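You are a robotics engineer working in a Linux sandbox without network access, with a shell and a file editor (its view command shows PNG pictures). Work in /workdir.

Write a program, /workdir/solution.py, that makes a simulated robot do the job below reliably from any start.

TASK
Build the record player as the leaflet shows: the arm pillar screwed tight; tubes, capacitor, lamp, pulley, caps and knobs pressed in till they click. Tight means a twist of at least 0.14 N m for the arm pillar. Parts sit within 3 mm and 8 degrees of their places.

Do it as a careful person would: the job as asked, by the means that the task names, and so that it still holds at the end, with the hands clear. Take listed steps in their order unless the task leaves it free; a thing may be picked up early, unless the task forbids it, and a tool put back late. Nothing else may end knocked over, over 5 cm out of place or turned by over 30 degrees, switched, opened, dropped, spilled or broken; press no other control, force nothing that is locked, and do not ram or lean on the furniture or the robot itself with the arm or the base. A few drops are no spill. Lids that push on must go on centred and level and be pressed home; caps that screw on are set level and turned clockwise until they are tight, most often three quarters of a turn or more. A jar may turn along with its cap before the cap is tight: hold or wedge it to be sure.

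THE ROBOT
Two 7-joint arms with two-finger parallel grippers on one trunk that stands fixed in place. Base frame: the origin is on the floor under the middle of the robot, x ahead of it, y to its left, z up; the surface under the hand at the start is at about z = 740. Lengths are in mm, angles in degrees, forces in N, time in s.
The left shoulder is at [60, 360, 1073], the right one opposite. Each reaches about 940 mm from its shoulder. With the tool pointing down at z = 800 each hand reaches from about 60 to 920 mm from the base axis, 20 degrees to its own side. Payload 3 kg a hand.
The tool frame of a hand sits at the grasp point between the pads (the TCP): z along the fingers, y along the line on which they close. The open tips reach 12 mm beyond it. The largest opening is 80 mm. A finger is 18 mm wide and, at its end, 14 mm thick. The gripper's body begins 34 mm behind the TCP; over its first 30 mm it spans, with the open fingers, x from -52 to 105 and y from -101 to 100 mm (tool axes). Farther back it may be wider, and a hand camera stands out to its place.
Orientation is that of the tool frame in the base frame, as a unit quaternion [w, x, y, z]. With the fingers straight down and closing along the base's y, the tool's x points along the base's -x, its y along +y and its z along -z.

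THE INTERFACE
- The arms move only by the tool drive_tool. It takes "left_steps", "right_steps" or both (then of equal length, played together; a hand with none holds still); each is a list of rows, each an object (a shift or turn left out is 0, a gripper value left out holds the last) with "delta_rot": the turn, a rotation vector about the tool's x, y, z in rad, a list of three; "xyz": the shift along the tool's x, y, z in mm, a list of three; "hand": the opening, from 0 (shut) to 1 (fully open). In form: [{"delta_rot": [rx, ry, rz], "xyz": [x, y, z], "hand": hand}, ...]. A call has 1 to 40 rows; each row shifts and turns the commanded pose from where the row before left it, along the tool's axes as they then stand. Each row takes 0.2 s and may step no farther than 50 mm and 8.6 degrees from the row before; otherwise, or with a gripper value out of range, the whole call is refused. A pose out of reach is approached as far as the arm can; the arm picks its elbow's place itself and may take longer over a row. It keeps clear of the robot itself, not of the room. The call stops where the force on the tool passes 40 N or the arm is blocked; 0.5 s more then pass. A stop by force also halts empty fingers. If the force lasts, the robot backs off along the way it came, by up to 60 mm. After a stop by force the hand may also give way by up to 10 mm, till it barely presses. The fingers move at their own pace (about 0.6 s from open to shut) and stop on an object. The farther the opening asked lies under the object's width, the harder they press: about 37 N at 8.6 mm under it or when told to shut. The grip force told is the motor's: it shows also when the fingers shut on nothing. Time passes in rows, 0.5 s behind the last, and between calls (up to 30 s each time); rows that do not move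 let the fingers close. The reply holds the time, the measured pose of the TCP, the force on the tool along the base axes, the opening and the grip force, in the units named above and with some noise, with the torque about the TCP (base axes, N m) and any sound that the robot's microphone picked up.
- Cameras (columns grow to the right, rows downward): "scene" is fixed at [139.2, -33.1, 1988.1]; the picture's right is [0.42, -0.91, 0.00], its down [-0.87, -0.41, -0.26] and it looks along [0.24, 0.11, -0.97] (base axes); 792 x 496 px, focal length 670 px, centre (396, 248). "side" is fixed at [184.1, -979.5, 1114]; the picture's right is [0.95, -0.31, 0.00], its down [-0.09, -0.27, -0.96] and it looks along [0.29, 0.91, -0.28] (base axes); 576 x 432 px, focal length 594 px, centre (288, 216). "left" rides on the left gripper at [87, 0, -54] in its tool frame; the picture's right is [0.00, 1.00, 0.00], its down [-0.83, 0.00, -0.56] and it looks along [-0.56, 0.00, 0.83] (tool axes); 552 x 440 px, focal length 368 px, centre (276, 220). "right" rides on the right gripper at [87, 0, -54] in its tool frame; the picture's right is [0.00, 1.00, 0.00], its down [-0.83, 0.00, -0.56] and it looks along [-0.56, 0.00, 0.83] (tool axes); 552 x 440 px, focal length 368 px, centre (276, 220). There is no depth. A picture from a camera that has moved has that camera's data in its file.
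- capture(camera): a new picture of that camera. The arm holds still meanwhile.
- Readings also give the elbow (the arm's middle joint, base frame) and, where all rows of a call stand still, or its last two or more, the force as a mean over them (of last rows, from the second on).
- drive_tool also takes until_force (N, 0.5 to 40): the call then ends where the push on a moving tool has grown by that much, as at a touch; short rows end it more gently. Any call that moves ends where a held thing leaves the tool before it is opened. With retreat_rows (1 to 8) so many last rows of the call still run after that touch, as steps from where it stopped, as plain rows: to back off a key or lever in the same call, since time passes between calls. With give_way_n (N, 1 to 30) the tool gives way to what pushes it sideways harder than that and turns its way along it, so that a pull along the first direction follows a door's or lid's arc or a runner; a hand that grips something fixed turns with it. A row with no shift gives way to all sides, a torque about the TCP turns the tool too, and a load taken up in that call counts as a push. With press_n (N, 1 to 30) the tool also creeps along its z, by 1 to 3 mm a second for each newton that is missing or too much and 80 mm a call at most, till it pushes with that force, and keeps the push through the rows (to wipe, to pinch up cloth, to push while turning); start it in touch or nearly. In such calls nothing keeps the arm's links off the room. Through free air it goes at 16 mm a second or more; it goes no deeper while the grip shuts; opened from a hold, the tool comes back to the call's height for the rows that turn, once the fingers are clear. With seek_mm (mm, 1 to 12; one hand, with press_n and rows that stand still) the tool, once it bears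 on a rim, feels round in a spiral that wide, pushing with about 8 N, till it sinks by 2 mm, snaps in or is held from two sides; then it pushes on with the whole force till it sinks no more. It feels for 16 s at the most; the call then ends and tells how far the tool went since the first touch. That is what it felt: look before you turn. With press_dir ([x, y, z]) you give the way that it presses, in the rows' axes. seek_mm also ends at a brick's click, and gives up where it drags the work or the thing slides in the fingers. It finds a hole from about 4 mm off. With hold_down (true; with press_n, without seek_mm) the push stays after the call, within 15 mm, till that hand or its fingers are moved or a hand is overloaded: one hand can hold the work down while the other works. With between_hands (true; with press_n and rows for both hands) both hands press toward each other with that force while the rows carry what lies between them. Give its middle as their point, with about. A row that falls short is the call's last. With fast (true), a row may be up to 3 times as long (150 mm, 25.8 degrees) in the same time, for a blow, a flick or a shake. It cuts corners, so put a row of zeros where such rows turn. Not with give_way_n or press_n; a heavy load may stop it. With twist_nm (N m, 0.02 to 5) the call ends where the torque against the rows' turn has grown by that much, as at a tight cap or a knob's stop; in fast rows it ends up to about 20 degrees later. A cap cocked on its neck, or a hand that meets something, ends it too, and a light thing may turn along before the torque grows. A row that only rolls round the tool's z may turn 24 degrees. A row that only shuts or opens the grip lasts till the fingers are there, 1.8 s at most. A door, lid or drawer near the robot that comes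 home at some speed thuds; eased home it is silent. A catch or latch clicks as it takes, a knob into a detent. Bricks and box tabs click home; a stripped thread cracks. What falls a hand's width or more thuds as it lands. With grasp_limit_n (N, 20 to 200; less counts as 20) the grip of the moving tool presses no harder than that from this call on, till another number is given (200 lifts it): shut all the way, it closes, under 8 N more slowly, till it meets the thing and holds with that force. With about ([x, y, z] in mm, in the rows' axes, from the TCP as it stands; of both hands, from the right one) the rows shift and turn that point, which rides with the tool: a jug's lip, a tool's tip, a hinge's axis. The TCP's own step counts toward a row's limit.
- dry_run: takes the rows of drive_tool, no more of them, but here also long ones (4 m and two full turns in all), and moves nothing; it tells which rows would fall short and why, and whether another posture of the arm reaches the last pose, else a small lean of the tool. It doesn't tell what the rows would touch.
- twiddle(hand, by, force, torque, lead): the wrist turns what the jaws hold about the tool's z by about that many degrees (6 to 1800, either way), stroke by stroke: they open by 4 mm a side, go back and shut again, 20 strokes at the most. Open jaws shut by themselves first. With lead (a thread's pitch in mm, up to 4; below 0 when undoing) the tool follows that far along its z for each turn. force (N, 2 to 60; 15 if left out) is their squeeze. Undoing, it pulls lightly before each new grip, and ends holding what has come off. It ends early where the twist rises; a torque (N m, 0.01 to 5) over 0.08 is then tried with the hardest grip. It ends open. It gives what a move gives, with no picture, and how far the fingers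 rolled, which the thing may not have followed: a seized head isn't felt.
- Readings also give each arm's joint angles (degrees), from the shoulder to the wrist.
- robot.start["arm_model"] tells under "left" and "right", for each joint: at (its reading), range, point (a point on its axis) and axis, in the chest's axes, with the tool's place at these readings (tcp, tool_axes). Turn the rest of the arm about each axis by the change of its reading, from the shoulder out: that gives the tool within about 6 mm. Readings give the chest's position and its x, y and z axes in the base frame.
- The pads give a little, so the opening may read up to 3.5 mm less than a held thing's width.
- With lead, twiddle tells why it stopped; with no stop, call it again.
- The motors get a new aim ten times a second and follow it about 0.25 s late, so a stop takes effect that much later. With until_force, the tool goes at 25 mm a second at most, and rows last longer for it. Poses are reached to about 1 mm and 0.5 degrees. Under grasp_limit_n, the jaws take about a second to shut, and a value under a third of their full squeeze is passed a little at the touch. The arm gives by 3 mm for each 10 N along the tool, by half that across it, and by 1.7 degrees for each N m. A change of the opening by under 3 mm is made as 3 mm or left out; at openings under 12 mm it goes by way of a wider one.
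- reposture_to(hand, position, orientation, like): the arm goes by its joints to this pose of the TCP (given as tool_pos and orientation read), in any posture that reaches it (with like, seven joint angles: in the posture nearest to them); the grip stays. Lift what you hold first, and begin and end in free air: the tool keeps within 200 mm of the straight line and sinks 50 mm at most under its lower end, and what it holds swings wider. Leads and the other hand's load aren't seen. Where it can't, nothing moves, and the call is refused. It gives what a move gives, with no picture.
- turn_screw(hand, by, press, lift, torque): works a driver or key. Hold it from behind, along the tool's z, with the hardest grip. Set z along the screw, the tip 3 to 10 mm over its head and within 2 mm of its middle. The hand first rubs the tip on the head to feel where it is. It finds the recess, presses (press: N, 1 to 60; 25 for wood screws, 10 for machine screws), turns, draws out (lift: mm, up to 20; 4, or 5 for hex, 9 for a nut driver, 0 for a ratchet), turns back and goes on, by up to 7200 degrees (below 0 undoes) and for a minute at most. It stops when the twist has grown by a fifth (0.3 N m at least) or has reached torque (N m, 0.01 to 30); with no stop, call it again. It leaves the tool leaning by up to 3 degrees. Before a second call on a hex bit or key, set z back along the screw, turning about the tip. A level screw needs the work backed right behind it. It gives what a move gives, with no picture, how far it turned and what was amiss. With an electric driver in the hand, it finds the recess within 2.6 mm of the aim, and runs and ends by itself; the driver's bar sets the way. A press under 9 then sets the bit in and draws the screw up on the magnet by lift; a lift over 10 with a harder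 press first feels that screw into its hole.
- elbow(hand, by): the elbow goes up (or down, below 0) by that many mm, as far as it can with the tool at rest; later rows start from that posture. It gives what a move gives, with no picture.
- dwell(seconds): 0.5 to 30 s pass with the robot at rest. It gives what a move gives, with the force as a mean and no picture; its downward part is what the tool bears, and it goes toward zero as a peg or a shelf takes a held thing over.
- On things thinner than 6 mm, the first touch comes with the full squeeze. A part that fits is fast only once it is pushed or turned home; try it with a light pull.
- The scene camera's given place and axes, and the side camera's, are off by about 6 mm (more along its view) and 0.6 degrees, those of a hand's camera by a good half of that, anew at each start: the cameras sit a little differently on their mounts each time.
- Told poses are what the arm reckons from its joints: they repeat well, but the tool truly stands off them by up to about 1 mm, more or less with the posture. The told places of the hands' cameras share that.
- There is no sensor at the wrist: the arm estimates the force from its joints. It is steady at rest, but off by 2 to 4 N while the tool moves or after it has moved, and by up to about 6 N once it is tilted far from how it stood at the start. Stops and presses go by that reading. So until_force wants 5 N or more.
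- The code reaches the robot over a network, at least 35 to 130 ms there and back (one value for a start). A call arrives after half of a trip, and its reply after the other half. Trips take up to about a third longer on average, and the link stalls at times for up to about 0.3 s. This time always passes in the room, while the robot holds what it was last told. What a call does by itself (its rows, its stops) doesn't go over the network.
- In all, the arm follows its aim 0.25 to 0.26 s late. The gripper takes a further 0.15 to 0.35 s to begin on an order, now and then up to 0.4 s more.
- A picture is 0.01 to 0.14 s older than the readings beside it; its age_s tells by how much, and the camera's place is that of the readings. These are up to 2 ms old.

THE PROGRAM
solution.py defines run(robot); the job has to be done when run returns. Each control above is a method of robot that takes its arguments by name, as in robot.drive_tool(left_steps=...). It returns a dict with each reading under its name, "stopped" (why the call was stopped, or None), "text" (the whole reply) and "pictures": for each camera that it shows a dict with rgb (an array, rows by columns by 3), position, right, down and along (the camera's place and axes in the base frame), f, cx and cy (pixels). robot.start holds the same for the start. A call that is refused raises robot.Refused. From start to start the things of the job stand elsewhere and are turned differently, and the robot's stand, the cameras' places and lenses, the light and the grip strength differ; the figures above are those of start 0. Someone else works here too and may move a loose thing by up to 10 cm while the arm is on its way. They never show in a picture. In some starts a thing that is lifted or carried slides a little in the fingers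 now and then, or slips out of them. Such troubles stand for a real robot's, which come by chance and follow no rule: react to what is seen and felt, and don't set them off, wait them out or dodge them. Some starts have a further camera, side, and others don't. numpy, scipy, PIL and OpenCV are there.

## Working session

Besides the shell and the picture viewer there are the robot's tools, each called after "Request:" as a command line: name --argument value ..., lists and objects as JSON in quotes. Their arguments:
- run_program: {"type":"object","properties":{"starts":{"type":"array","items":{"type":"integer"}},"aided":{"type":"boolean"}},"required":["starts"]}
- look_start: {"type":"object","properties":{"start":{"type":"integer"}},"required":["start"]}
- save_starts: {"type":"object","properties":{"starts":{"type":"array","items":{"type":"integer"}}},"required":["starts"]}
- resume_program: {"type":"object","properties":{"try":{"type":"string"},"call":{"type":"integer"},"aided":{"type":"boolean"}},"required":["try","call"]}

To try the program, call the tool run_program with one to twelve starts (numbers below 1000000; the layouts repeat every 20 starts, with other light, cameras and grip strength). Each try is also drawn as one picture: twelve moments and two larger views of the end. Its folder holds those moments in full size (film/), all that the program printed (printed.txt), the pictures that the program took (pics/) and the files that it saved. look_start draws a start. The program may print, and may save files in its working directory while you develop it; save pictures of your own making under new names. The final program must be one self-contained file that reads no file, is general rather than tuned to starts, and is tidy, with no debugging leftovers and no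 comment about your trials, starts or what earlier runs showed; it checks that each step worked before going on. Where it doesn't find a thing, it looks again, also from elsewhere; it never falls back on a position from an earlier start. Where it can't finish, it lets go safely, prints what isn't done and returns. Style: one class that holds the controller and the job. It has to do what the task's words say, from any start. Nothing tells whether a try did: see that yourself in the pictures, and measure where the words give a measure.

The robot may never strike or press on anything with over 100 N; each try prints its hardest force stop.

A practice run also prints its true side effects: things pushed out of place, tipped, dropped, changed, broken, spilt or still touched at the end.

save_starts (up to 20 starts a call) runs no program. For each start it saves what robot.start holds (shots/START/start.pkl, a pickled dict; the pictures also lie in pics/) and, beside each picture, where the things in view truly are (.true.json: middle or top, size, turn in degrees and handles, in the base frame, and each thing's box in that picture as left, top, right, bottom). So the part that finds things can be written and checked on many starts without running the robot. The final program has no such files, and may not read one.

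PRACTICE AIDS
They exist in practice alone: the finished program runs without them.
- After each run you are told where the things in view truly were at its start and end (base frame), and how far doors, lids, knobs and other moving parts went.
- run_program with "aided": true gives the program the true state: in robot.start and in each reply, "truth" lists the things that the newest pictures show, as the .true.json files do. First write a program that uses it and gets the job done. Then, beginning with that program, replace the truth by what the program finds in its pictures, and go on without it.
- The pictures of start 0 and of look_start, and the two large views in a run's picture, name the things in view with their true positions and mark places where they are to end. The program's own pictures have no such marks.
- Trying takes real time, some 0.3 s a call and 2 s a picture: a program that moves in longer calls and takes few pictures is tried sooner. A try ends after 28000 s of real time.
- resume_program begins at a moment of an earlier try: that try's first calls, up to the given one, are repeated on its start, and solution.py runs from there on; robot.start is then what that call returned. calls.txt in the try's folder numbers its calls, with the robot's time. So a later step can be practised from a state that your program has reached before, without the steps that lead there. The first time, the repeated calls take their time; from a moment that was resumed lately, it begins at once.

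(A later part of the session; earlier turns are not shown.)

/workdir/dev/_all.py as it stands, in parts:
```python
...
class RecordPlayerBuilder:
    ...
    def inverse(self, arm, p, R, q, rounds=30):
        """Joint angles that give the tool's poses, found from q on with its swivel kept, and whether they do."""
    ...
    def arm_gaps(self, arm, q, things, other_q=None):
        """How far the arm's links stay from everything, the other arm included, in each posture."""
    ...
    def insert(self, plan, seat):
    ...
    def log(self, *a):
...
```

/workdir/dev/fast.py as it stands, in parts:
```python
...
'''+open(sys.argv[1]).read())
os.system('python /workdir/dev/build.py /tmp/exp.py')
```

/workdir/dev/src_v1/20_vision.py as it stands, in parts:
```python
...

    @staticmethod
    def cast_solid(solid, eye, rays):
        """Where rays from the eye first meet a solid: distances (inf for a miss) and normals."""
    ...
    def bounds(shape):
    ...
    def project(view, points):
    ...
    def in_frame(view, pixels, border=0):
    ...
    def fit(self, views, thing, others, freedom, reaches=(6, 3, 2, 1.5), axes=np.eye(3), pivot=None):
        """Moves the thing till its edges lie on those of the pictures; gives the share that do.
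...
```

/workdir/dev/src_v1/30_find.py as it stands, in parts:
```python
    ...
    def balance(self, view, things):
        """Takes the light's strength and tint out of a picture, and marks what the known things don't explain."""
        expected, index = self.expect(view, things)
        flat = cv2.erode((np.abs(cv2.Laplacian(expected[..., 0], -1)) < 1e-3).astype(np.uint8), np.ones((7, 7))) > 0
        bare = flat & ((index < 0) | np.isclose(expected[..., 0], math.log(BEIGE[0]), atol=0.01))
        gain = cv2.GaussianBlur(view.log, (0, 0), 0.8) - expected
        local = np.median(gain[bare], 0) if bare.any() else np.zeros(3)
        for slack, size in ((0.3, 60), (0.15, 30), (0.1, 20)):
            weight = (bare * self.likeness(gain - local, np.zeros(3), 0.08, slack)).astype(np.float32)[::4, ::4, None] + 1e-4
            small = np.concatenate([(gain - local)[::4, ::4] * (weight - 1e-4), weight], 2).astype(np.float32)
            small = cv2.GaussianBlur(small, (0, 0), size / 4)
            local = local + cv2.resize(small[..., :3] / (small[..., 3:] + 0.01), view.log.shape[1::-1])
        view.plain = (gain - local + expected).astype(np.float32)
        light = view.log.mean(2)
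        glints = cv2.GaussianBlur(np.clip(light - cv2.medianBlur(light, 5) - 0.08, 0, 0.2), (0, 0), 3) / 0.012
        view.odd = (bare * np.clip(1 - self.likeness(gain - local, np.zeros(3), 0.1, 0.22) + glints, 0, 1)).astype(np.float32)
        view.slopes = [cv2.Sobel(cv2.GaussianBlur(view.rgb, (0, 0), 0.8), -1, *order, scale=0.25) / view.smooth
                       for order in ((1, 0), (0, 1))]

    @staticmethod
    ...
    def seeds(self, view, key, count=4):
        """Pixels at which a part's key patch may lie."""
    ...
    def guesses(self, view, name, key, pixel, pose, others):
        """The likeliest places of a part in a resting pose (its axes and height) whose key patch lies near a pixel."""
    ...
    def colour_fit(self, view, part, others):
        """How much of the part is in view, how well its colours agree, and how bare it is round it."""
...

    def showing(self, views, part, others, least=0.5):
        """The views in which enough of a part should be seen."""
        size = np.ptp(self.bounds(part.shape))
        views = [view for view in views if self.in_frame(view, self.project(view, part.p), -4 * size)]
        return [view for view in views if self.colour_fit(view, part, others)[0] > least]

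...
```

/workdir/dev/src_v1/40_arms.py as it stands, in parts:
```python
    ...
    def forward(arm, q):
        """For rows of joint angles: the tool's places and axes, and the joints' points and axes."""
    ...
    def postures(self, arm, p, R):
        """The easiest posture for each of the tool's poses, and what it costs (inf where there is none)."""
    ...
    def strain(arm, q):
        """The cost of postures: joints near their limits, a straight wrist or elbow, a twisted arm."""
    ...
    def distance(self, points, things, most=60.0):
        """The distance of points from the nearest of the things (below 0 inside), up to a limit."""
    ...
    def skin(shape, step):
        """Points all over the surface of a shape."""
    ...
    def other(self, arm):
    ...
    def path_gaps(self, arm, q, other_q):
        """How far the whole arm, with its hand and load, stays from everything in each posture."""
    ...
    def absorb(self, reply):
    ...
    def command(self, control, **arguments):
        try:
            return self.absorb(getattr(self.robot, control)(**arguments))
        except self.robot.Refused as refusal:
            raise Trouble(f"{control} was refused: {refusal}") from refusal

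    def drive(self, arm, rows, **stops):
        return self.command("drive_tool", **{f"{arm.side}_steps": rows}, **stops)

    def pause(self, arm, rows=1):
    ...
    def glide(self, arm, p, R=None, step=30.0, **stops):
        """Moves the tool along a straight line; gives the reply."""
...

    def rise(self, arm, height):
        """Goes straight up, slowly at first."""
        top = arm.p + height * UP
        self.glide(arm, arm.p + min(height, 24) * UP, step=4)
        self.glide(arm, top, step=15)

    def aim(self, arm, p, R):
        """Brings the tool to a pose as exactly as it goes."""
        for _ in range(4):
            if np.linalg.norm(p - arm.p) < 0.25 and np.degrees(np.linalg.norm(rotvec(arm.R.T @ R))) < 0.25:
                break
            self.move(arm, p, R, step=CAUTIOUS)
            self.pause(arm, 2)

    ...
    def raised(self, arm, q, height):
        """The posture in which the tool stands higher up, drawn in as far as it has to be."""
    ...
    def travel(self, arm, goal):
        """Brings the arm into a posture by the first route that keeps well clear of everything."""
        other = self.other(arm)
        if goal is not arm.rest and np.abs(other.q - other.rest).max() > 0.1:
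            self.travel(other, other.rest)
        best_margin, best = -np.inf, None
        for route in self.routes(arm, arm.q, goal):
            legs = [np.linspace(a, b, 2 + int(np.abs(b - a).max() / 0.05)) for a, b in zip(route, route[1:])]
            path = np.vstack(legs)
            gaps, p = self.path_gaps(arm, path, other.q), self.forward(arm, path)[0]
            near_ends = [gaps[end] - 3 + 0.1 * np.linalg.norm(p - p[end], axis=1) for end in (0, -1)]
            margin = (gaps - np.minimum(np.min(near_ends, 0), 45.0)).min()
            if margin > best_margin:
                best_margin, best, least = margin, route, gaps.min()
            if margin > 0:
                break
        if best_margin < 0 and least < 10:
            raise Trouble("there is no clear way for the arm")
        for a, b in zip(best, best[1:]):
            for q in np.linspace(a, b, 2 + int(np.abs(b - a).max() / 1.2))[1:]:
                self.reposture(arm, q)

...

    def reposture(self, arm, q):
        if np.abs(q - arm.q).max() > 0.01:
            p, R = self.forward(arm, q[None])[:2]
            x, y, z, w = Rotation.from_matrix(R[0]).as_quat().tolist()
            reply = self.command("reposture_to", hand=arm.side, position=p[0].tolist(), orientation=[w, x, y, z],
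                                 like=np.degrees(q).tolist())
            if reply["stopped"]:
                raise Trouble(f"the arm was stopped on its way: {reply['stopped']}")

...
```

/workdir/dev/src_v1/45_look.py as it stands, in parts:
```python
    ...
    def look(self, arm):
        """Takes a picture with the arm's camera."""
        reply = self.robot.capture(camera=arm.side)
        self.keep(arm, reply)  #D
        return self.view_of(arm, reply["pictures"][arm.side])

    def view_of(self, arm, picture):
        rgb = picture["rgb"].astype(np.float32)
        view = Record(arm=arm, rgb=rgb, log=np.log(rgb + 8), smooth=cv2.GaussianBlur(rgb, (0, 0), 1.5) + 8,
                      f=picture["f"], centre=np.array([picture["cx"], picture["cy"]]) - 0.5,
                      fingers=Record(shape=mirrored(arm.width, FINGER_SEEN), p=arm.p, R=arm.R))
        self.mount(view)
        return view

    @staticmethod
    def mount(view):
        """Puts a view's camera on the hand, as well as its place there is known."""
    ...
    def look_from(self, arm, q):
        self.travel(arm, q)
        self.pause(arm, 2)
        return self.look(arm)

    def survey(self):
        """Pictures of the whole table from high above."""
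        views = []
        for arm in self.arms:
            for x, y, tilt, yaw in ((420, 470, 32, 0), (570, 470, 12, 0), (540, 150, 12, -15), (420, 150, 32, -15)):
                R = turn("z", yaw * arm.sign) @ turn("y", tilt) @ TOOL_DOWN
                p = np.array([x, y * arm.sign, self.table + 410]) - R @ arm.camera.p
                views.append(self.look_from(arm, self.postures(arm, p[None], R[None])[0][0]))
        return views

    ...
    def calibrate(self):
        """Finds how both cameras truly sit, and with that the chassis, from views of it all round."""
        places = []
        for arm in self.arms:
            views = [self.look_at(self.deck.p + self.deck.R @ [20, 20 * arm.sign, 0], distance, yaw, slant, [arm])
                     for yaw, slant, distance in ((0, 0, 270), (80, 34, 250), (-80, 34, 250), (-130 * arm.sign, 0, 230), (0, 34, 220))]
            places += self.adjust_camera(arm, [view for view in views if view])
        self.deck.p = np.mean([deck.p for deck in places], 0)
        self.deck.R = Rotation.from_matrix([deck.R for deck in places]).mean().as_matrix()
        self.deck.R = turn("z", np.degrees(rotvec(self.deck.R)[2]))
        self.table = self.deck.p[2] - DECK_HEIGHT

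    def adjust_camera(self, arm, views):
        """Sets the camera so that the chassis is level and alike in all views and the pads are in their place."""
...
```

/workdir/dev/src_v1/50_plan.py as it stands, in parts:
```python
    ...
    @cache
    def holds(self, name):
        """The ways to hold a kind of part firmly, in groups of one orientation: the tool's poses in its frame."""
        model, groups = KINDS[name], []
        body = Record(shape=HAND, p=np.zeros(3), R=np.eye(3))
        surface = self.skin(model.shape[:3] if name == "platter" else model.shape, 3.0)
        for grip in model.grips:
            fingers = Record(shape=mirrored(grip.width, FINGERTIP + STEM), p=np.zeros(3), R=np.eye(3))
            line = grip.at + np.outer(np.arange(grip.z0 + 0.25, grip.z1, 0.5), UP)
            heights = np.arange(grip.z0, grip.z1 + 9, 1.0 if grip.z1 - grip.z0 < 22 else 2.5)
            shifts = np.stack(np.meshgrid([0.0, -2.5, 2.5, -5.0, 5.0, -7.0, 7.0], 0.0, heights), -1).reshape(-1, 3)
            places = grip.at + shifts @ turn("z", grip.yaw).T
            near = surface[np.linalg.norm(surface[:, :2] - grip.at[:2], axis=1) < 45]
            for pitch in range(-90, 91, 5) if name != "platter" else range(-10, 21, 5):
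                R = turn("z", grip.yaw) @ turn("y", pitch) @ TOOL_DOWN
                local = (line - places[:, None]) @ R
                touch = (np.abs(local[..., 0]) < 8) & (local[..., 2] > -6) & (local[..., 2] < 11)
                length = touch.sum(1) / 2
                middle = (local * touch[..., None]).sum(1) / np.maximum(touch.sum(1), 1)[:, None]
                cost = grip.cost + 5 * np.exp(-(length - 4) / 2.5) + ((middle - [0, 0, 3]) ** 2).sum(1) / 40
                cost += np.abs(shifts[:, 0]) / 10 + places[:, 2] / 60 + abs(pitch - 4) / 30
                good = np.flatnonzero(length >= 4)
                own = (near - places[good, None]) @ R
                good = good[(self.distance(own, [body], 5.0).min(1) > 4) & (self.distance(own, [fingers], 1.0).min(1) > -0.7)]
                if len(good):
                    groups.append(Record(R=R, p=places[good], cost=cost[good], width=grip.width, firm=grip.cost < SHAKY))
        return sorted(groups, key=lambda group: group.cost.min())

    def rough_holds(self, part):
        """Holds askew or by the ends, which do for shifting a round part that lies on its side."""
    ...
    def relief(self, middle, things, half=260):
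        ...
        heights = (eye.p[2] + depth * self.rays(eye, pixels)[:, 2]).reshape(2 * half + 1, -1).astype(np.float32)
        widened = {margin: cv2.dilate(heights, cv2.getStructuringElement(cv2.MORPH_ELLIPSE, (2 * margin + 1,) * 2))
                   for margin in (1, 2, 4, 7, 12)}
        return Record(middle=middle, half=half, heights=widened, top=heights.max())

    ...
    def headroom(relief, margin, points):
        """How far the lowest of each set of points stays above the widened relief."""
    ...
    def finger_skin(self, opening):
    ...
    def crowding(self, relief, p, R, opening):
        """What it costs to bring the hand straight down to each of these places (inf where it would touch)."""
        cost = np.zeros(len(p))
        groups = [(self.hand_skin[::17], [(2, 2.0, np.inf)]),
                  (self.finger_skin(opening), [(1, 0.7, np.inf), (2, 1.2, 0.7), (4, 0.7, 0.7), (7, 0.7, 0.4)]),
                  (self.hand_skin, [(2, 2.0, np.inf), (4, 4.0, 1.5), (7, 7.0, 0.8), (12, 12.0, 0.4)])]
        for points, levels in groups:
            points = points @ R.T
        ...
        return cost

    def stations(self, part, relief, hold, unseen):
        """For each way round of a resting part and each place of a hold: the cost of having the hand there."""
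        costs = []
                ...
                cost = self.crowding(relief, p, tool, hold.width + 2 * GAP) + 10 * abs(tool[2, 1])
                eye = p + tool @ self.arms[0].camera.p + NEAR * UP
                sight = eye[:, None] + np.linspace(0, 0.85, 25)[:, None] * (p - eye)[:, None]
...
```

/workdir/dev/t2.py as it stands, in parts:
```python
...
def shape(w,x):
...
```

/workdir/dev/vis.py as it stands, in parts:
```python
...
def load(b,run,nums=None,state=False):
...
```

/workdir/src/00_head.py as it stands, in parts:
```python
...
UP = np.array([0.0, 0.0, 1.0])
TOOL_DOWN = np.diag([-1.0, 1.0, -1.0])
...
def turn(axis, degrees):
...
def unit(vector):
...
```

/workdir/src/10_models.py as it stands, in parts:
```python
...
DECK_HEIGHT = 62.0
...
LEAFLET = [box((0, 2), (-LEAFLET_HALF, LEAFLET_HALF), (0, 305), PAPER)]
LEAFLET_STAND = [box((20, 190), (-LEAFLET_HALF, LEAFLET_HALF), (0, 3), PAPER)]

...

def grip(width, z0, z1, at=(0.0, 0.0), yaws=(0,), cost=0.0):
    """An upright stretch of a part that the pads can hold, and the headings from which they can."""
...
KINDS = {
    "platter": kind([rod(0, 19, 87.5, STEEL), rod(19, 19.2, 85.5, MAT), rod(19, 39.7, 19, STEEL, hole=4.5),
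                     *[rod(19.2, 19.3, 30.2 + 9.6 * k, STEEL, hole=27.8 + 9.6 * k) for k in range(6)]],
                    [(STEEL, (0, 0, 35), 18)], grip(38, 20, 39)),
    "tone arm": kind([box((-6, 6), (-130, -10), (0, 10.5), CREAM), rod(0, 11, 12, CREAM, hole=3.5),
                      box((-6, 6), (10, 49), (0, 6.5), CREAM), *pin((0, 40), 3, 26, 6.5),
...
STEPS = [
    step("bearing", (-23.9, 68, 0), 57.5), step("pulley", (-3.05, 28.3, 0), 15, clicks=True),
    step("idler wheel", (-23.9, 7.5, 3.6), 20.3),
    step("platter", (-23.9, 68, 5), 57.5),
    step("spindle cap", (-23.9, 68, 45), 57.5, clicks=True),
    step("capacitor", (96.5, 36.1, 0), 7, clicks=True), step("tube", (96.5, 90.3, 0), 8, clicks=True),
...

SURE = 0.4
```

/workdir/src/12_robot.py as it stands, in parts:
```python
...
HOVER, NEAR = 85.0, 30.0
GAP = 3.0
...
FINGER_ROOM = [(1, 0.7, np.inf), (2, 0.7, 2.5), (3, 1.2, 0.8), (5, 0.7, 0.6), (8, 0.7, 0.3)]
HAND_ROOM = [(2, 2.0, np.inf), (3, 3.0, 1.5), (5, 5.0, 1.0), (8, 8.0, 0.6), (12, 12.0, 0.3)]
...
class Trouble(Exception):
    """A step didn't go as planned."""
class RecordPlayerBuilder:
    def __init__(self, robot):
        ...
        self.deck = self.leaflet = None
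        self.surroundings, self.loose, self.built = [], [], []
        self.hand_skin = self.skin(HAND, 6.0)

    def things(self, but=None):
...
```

```bash
cd /workdir && cat > dev/edit.py <<'E'
def sub(p,old,new):
    p='/workdir/src/'+p; s=open(p).read()
    if s.count(old)!=1: print('FAILED sub',p,repr(old[:70]),s.count(old)); return
    open(p,'w').write(s.replace(old,new))
def cut(p,a,b,new):
    p='/workdir/src/'+p; s=open(p).read()
    try: i=s.index(a); j=s.index(b,i+1) if b else len(s)
    except ValueError: print('FAILED cut',p,a,b); return
    open(p,'w').write(s[:i]+new+s[j:])
E
cat > /tmp/ed1.py <<'E'
import sys; sys.path.insert(0,'/workdir/dev')
from edit import *
cut('10_models.py','LEAFLET_STAND','def grip(','''
# Costs by which grasps are chosen: of one that only does for shifting a part, and of laying a part down on the way.
SHAKY, RELAY = 6.0, 5.0


''')
cut('10_models.py','SURE = 0.4',None,'''# How well a picture has to agree with a part to be sure of it, and to think that it may be there.
SURE, DOUBTFUL = 0.4, 0.32
''')
sub('12_robot.py','''        self.surroundings, self.loose, self.built = [], [], []
''','''        self.surroundings, self.loose, self.built = [], [], []
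        self.attempt, self.failures = None, []
''')
sub('20_vision.py','''    @staticmethod
    def rays(view''','''    def middle(self, part):
        return part.p + part.R @ np.mean(self.bounds(part.shape), 0)

    @staticmethod
    def rays(view''')
sub('30_find.py','''        view.slopes = [cv2.Sobel(cv2.GaussianBlur(view.rgb, (0, 0), 0.8), -1, *order, scale=0.25) / view.smooth
                       for order in ((1, 0), (0, 1))]
''','')
sub('45_look.py','''        self.mount(view)
        return view
''','''        view.slopes = [cv2.Sobel(cv2.GaussianBlur(rgb, (0, 0), 0.8), -1, *order, scale=0.25) / view.smooth
                       for order in ((1, 0), (0, 1))]
        self.mount(view)
        return view
''')
cut('30_find.py','    def showing(',None,'''    def showing(self, views, part, others, least):
        """The views in which at least this share of a part should be seen."""
        size = np.ptp(self.bounds(part.shape))
        views = [view for view in views if self.in_frame(view, self.project(view, part.p), -4 * size)]
        return [view for view in views if self.colour_fit(view, part, others)[0] > least]

    def judge(self, views, part, others, reaches=(4, 3, 2), freedom=(4, 4, 0, 0, 0, 8), least=0.5):
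        """Fits a part to the pictures that show it; notes the share of its edges that fit, and how sure it is."""
        views, part.share, part.sure = self.showing(views, part, others, least), 0.0, 0.0
        if views:
            part.share = self.fit(views, part, others, freedom, reaches)
            _, colours, bare = np.mean([self.colour_fit(view, part, others) for view in views], 0)
            part.terms = part.share, colours, bare, len(views)  #D
            part.sure = part.share * math.sqrt(colours * bare)
        return part

    def polish(self, views, part, others, least=0.5):
        """Tries poses near that of a resting part, and the part turned end for end; gives the surest."""
        middle, aside = KINDS[part.name].keys[0][1], unit(np.cross(UP, part.R[:, 2] + 0.1 * part.R[:, 1]))
        nudges = [(0, 0, 0), (0, 3, 0), (0, -3, 0), (0, 0, 3), (0, 0, -3)]
        if abs(part.R[2, 2]) < 0.9:
            nudges += [(5, 2, 0), (-5, 2, 0), (5, -2, 0), (-5, -2, 0), (180, 0, 0), (180, 0, 4), (180, 0, -4)]
        tries = []
        for yaw, sideways, lengthways in nudges:
            new = copy(part)
            new.R = turn("z", yaw) @ part.R
            new.p = part.p + ((part.R - new.R) @ middle) * [1, 1, 0] + sideways * aside + lengthways * np.cross(aside, UP)
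            tries.append(self.judge(views, new, others, (4, 3, 2, 2), least=least))
        return max(tries, key=lambda new: new.sure)

    @cache
    def resting_poses(self, name):
        """The ways in which a part can rest on a level top, the usual one first: its axes and its origin's height."""
        model = KINDS[name]
        points, (tilt, height) = self.skin(model.shape, 2.0), model.lies or (0, 0.0)
        poses = [(turn("y", tilt), height)]
        for heading in range(0, 360 // model.symmetry if model.symmetry else 1, 90):
            ways = turn("y", np.arange(181.0)[:, None]) @ turn("z", heading)
            heights = -(ways[:, 2] @ points.T).min(1)
            middles = heights + ways[:, 2] @ points.mean(0)
            for k in np.flatnonzero((middles == ndimage.minimum_filter(middles, 31, mode="mirror")) & (middles < 40)):
                if all(ways[k, 2] @ R[2] < 0.95 for R, _ in poses):
                    poses.append((ways[k], heights[k]))
        return poses

    def levels(self, view, pixel, others):
        """The heights of the tops on which something that shows at this pixel may lie."""
        ray = self.rays(view, pixel[None])[0]
        for top in [self.table] + [thing.p[2] + thing.shape[0].high[2] for thing in others if thing.name in ("chassis", "platter")]:
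            point = view.p + ray * (top + 10 - view.p[2]) / min(ray[2], -0.1)
            above, below = self.distance(np.array([point, point - 10 * UP]), others)
            if above > 0 and (top == self.table or below < 1) and self.within_reach(point):
                yield top

    def candidates(self, views, name, poses, others):
        """The places at which the pictures may show a part of this kind in one of the poses, the surest first."""
        found = []
        for view in views:
            for key, pixel in [(key, pixel) for key in KINDS[name].keys for pixel in self.seeds(view, key)]:
                for pose in [(R, top + height) for top in self.levels(view, pixel, others) for R, height in poses]:
                    for part in self.guesses(view, name, key, pixel, pose, others):
                        if not any(self.alike(part, old) for old in found):
                            found.append(self.judge(views, part, others))
        best = []
        for part in sorted(found, key=lambda part: -part.sure):
            rivals = [other for other in best if other.R[2] @ part.R[2] > 0.95]
            if len(best) < 3 + len(poses) and part.sure > SURE / 2 and not self.overlap(part, rivals):
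                best.append(self.polish(views, part, others))
        for part in best:
            part.sure *= 1.0 if part.R[2] @ poses[0][0][2] > 0.95 else 0.92
        return sorted(best, key=lambda part: -part.sure)

    @staticmethod
    def alike(one, other):
        """Whether two poses of a part come to nearly the same."""
        symmetry, cosines = KINDS[one.name].symmetry, (one.R * other.R).sum(0)
        around = abs(cosines[0]) if symmetry == 2 else cosines[0] if symmetry else 1.0
        return np.linalg.norm(one.p - other.p) < 2.5 and min(around, cosines[2]) > 0.99

    def within_reach(self, point):
        return point[0] > 180 and self.distance(point[None], self.surroundings)[0] > 0

    def overlap(self, part, others):
        """Whether the part would share its room with one of the others."""
        core = np.array([np.mean(self.bounds([solid]), 0) for solid in part.shape]) @ part.R.T + part.p
        return bool(others) and self.distance(core, others).min() < 0.5

    def missing(self):
        """The names of the parts that aren't accounted for."""
        known = self.things() + [arm.load for arm in self.arms if arm.load]
        return Counter(step.name for step in STEPS) - Counter(thing.name for thing in known)

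    def forget(self, part):
        self.loose = [other for other in self.loose if other is not part]

    def take_stock(self, views, fallen=True):
        """Forgets the loose parts that the pictures don't bear out, and looks in them for all that are missing."""
        for view in views:
            self.balance(view, self.things())
        for part in self.loose:
            others = self.things(but=part)
            if self.showing(views, part, others, 0.8):
                seen = self.judge(views, copy(part), others)
                if seen.sure < SURE and seen.share < 0.75:
                    self.log('refuted', part.name, part.p, seen.sure, seen.share)  #D
                    self.forget(part)
        known, found = self.things(), []
        for view in views if self.missing() else ():
            self.balance(view, known)
        for name in self.missing():
            found += self.candidates(views, name, self.resting_poses(name)[:None if fallen else 1], known)
        for part in sorted(found, key=lambda part: -part.sure):
            if part.name in self.missing() and part.sure > DOUBTFUL and not self.overlap(part, self.things()):
                self.loose.append(part)
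                self.log('found', part.name, part.p, part.R[2], part.sure)  #D
        self.log('stock', len(views), 'missing', list(self.missing()))  #D
''')
sub('45_look.py','''        """Takes a picture with the arm's camera."""
''','''        """Takes a picture with the arm's camera, once the arm has come to rest."""
        self.pause(arm, 2)
''')
sub('45_look.py','''        self.travel(arm, q)
        self.pause(arm, 2)
''','''        self.travel(arm, q)
''')
cut('45_look.py','    def survey(','        self.deck.p = np.mean','''    def survey(self, shift=0):
        """Pictures of the whole table from high above; with a shift, from other places."""
        views = []
        for arm in self.arms:
            for x, y, tilt, yaw in ((420, 470, 32, 0), (570, 470, 12, 0), (540, 150, 12, -15), (420, 150, 32, -15)):
                R = turn("z", (yaw + shift / 3) * arm.sign) @ turn("y", tilt) @ TOOL_DOWN
                p = np.array([x, (y - shift) * arm.sign, self.table + 410]) - R @ arm.camera.p
                views.append(self.look_from(arm, self.postures(arm, p[None], R[None])[0][0]))
        return views

    def look_at(self, target, distance, yaw=None, slant=0.0, arms=None):
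        """Pictures of a point (one, or none if it can't be had) from the nearest clear pose to the wished one.

        yaw is the heading of the camera's view, slant how far it looks ahead instead of straight down.
        """
        grid = np.stack(np.meshgrid(np.arange(-180, 180, 20.0), [-10, 0, 12, 24, 34, 46], [1, 1.3]), -1).reshape(-1, 3)
        R = turn("z", grid[:, :1]) @ turn("y", 34 - grid[:, 1:2]) @ TOOL_DOWN
        wish = np.abs(grid[:, 1] - slant) / 20 + 3 * (grid[:, 2] - 1)
        if yaw is not None:
            wish += np.abs((grid[:, 0] - yaw + 180) % 360 - 180) / 25
        found = []
        for arm in arms or self.arms:
            eyes = target - distance * grid[:, 2:] * (R @ arm.camera.R[:, 2])
            q, cost = self.postures(arm, eyes - R @ arm.camera.p, R)
            cost += wish + np.linalg.norm(eyes - arm.p, axis=1) / 500
            found += [(cost[k], arm, q[k], eyes[k]) for k in np.flatnonzero(np.isfinite(cost))]
        for _, arm, q, eye in sorted(found, key=lambda item: item[0]):
            sight = np.linspace(eye, target, 40)[:-5]
            if self.distance(sight, self.things()).min() > 5 and self.path_gaps(arm, q[None], self.other(arm).rest)[0] > 30:
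                return [self.look_from(arm, q)]
        return []

    def look_twice(self, target, distance, slant):
        """Pictures of a point from two sides."""
        views = self.look_at(target, distance, None, slant)
        for first in list(views):
            yaw = math.degrees(math.atan2(first.R[1, 2], first.R[0, 2]))
            views += self.look_at(target, distance, yaw - math.copysign(90, yaw), slant, [first.arm])
        return views

    def scan(self, yaw=0.0, slant=0.0):
        """Pictures of the chassis and of the table all round it, near enough to tell the parts apart."""
        spots = [(170, 490), (0, 490), (-170, 490), (-170, 260), (0, 260), (170, 260), (170, 80), (-190, 80)]
        spots = [(x, y, -DECK_HEIGHT) for x, y in spots] + [(0, 80, DECK_HEIGHT)] * bool(self.loose or self.built)
        return [view for arm in self.arms for spot in np.multiply(spots, [1, arm.sign, 1])
                for view in self.look_at(self.deck.p + self.deck.R @ spot, 280, yaw * arm.sign, slant, [arm])]

    def calibrate(self):
        """Finds how both cameras truly sit, and with that the chassis, from views of it all round."""
        places = []
        for arm in self.arms:
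            target = self.deck.p + self.deck.R @ [20, 20 * arm.sign, 0]
            sides = ((0, 0, 270), (80, 34, 250), (-80, 34, 250), (-130 * arm.sign, 0, 230), (0, 34, 220))
            views = [view for yaw, slant, distance in sides for view in self.look_at(target, distance, yaw, slant, [arm])]
            places += self.adjust_camera(arm, views)
''')
cut('40_arms.py','''        try:
            return self.absorb(getattr''','    def drive(','''        """Calls one of the robot's controls, and makes sure that the hands still hold what they held."""
        try:
            reply = self.absorb(getattr(self.robot, control)(**arguments))
        except self.robot.Refused as refusal:
            raise Trouble(f"{control} was refused: {refusal}") from refusal
        self.watch(control, arguments, reply)  #D
        for arm in self.arms:
            if arm.load and arm.width < 0.55 * arm.load.width:
                name, arm.load = arm.load.name, None
                raise Trouble(f"the {name} slipped out of the fingers")
        return reply

''')
cut('40_arms.py','    def rise(','    def aim(','''    def rise(self, arm, height):
        """Goes straight up, slowly at first."""
        start = arm.p
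        for way, step in ((min(height, 24), 4), (height, 15)):
            if self.glide(arm, start + way * UP, step=step)["stopped"] and arm.p[2] < start[2] + way / 2:
                raise Trouble("the hand is held back on its way up")

''')
cut('40_arms.py','        best_margin, best = -np.inf','    def reposture(','''        best, most = None, -np.inf
        for route in self.routes(arm, arm.q, goal):
            path = np.vstack([np.linspace(a, b, 2 + int(np.abs(b - a).max() / 0.05)) for a, b in zip(route, route[1:])])
            gaps, p = self.path_gaps(arm, path, other.q), self.forward(arm, path)[0]
            near_ends = np.min([gaps[end] - 3 + 0.1 * np.linalg.norm(p - p[end], axis=1) for end in (0, -1)], 0)
            margin = (gaps - np.minimum(near_ends, 45.0)).min()
            if margin > most and (gaps > np.minimum(near_ends, 12.0)).all():
                best, most = route, margin
            if most > 0:
                break
        if best is None:
            raise Trouble("there is no clear way for the arm")
        for a, b in zip(best, best[1:]):
            for q in np.linspace(a, b, 2 + int(np.abs(b - a).max() / 1.2))[1:]:
                self.reposture(arm, q)

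    def routes(self, arm, start, goal):
        """Lists of postures to go through, the lowest and most direct first."""
        yield [start, goal]
        for height in self.table + np.array([180.0, 250.0, 340.0]):
            up, over = self.raised(arm, start, height), self.raised(arm, goal, height)
            yield from ([start, up, goal], [start, over, goal], [start, up, over, goal])
        for roll in (up[6], over[6]):
            yield [start, up, np.r_[arm.rest[:6], roll], over, goal]
        for share, detour in zip(np.tile([0.2, 0.5, 0.8], 15), np.random.default_rng(0).normal(0, 0.35, (45, 7))):
            via = start + share * (goal - start) + detour
            if np.isfinite(self.strain(arm, via[None])[0]):
                yield [start, via, goal]

''')
E
python /tmp/ed1.py; grep -c FINGER_ROOM src/12_robot.py
```

```text
1
```

```bash
cd /workdir && cat > /tmp/ed2.py <<'E'
import sys; sys.path.insert(0,'/workdir/dev')
from edit import *
f='50_plan.py'
sub(f,'''    def holds(self, name):
        """The ways to hold a kind of part firmly, in groups''','''    def holds(self, name, from_below=False):
        """The ways to hold a kind of part, in groups''')
sub(f,'''        for grip in model.grips:
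''','''        pitches = range(95, 270, 5) if from_below else range(-10, 21, 5) if name == "platter" else range(-90, 91, 5)
        for grip in model.grips:
''')
sub(f,'else 2.5)\n','else 2.5) - 8 * from_below\n')
sub(f,'for pitch in range(-90, 91, 5) if name != "platter" else range(-10, 21, 5):','for pitch in pitches:')
sub(f,'+ abs(pitch - 4) / 30','+ min(abs(pitch - 4), 90) / 30')
cut(f,'        widened = {margin','        return Record(middle','''        widened = {}
        for margin in (1, 2, 3, 5, 8, 12):
            disc = np.hypot(*np.mgrid[-margin:margin + 1, -margin:margin + 1]) <= margin + 0.5
            widened[margin] = cv2.dilate(heights, disc.astype(np.uint8))
''')
cut(f,'        groups = [(self.hand_skin[::17]','        for points, levels','''        groups = [(self.hand_skin[::17], HAND_ROOM[:1]), (self.finger_skin(opening), FINGER_ROOM), (self.hand_skin, HAND_ROOM)]
''')
cut(f,'                eye = p + tool',None,'''                if unseen and np.isfinite(cost).any():
                    eye = p + tool @ self.arms[0].camera.p + NEAR * UP
                    sight = eye[:, None] + np.linspace(0, 0.85, 25)[:, None] * (p - eye)[:, None]
                    cost += unseen * (self.headroom(relief, 2, sight) < 5)
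            costs.append(cost)
        return np.array(costs)

    def plan(self, ends, holds, others, worst=np.inf, arms=None):
        """The cheapest way for one hand to hold a part in each of these poses in turn, or None."""
        reliefs, best = [self.relief(end.p, others) for end in ends], None
        for hold in map(copy, holds):
            costs = []
            for end, relief in zip(ends, reliefs):
                hopeful = hold.cost + sum(cost.min(0) for cost in costs) < worst
                hold.p, hold.cost, costs = hold.p[hopeful], hold.cost[hopeful], [cost[:, hopeful] for cost in costs]
                if hopeful.any():
                    costs.append(self.stations(end, relief, hold, 2.0 * (end is not ends[-1])))
            if len(hold.p) and (hold.cost + sum(cost.min(0) for cost in costs)).min() < worst:
                for arm in arms or self.arms:
                    found = self.best_postures(arm, hold, ends, costs, others)
                    if found and found.cost < worst:
                        best, worst = found, found.cost
        if best:
            best.gaps = [self.widest_gap(best, end.p, way, relief) for end, way, relief in zip(ends, best.ways, reliefs)]
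        return best

    def best_postures(self, arm, hold, ends, costs, others):
        """Adds the arm's part to the costs of a hold's stations, and picks the cheapest of them."""
        place, chosen = np.argmin(hold.cost + sum(cost.min(0) for cost in costs)), []
        for end, cost in zip(ends, costs):
            ways = self.ways(end)
            free = np.flatnonzero(np.isfinite(cost).any(1))
            p, R = end.p + ways[free] @ hold.p[place], ways[free] @ hold.R
            q, strain = self.postures(arm, p, R)
            above, reached = self.inverse(arm, p + HOVER * UP, R, q, 10)
            gaps = np.minimum(self.arm_gaps(arm, q, others), self.arm_gaps(arm, above, others))
            strain += self.strain(arm, above) / 2 + np.where(reached & (gaps > 8), 3 * np.exp(-np.abs(gaps) / 15), np.inf)
            total = cost[free] + (strain + self.blame(arm, p, R))[:, None]
            chosen.append((total.min(0), ways[free][total.argmin(0)], above[total.argmin(0)]))
        total = hold.cost + sum(end[0] for end in chosen)
        place = total.argmin()
        if not np.isfinite(total[place]):
            return None
        return Record(arm=arm, cost=total[place], p=hold.p[place], R=hold.R, width=hold.width, firm=hold.firm, ends=ends,
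                      ways=[end[1][place] for end in chosen], hovers=[end[2][place] for end in chosen])

    def blame(self, arm, p, R):
        """The further cost of poses of the tool like those in which something has gone wrong."""
        return 3.0 * sum((np.linalg.norm(p - failure.p, axis=1) < 25) & ((R * failure.R).sum((1, 2)) > 2.85)
                         for failure in self.failures if failure.arm is arm)

    def widest_gap(self, plan, place, way, relief):
        """The most room beside each pad that brings the fingers no nearer to anything than is safe."""
        gaps = [min(gap, (80 - plan.width) / 2) for gap in (8.0, 6.0, 4.5, GAP)]
        costs = [self.crowding(relief, (place + way @ plan.p)[None], way @ plan.R, plan.width + 2 * gap)[0] for gap in gaps]
        return next(gap for gap, cost in zip(gaps, costs) if cost <= costs[-1] + 0.35 and cost < np.inf or gap == gaps[-1])

    def free_spots(self, part, near, others):
        """Open places on the table beside the chassis, the handiest first."""
        grid = np.stack(np.meshgrid(np.arange(-120, 121, 20), np.r_[-520:-279:20, 280:521:20], -DECK_HEIGHT), -1).reshape(-1, 3)
        spots = self.deck.p + grid @ self.deck.R.T
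        room = self.distance(spots + 10 * UP, others, 250.0) - np.ptp(self.bounds(part.shape), axis=0).max() / 2
        merit = np.minimum(room, 100) - np.linalg.norm(spots - near, axis=1) / 20 - np.linalg.norm(grid - [-30, 0, 0], axis=1) / 30
        chosen = []
        for spot in spots[room > 5][np.argsort(-merit[room > 5])]:
            if len(chosen) < 5 and all(np.linalg.norm(spot - other) > 100 for other in chosen):
                chosen.append(spot)
        return chosen

    def rests(self, part, near, others, poses):
        """The part in each of the resting poses with its middle over each free spot."""
        spots, middle = self.free_spots(part, near, others), np.mean(self.bounds(part.shape), 0)
        return [Record(name=part.name, shape=part.shape, p=spot + height * UP, R=R, anyhow=True, step=None)
                for R, height in poses for spot in spots]

    def plan_shift(self, part, rest, others, worst=np.inf):
        """A plan to bring a part to a free spot, by whatever hold."""
        holds = self.holds(part.name, part.R[2, 2] < -0.5)
        if not KINDS[part.name].symmetry and max(abs(part.R[2, 2]), abs(rest.R[2, 2])) < 0.9:
            holds = holds + self.rough_holds(part)
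        return self.plan([part, rest], holds, others, worst)

    def plan_move(self, part, step):
        """A plan to the seat if there is a good one, else to a spot on the table from which it will go better."""
        others, goal = self.things(but=part), self.seat(step)
        goal.p = goal.p + step.short * UP
        firm = [hold for hold in self.holds(part.name) if hold.firm]
        best = self.plan([part, goal], firm, others)
        worst = best.cost - RELAY if best else np.inf
        poses = [pose for pose in self.resting_poses(part.name) if pose[0][2, 2] > max(part.R[2, 2] - 0.2, -0.5)]
        for rest in self.rests(part, part.p, others, poses[:1] if best else poses) if worst > 4 else ():
            second = self.plan([rest, goal], firm, others, worst)
            if second:
                rest.R, rest.anyhow = second.ways[0], False
            if second or not best and rest.R[2, 2] > part.R[2, 2] + 0.5:
                first = self.plan_shift(part, rest, others, worst - second.cost + SHAKY if second else np.inf)
                if first:
                    first.then = second  #D
                    first.cost += RELAY + (second.cost if second else RELAY)
                    return first
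        return best

    def plan_clearing(self, part):
        """A plan to take away the nearest loose neighbour of a part that the hand can't get at."""
        gaps = [(self.distance(self.middle(part)[None], [other], 200.0)[0], other) for other in self.loose if other is not part]
        for gap, other in sorted(gaps, key=lambda item: item[0]):
            others = self.things(but=other)
            for rest in self.rests(other, other.p, others, self.resting_poses(other.name)[:1]) if gap < 130 else ():
                plan = np.linalg.norm(rest.p - part.p) > 170 and self.plan_shift(other, rest, others)
                if plan:
                    return plan
        return None

    def seat(self, step):
        """The pose in which a step's part is to end."""
        base = next(thing for thing in [self.deck] + self.built if thing.name == step.on)
        return Record(name=step.name, shape=KINDS[step.name].shape, p=base.p + base.R @ step.place,
                      R=base.R @ turn("z", step.yaw), base=base, step=step)
''')
sub(f,'''        """The part in each of the resting poses with its middle over each free spot."""
        spots, middle = self.free_spots(part, near, others), np.mean(self.bounds(part.shape), 0)
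''','''        """The part in each of the resting poses on each free spot."""
        spots = self.free_spots(part, near, others)
''')
E
python /tmp/ed2.py
```

```text
(no output)
```

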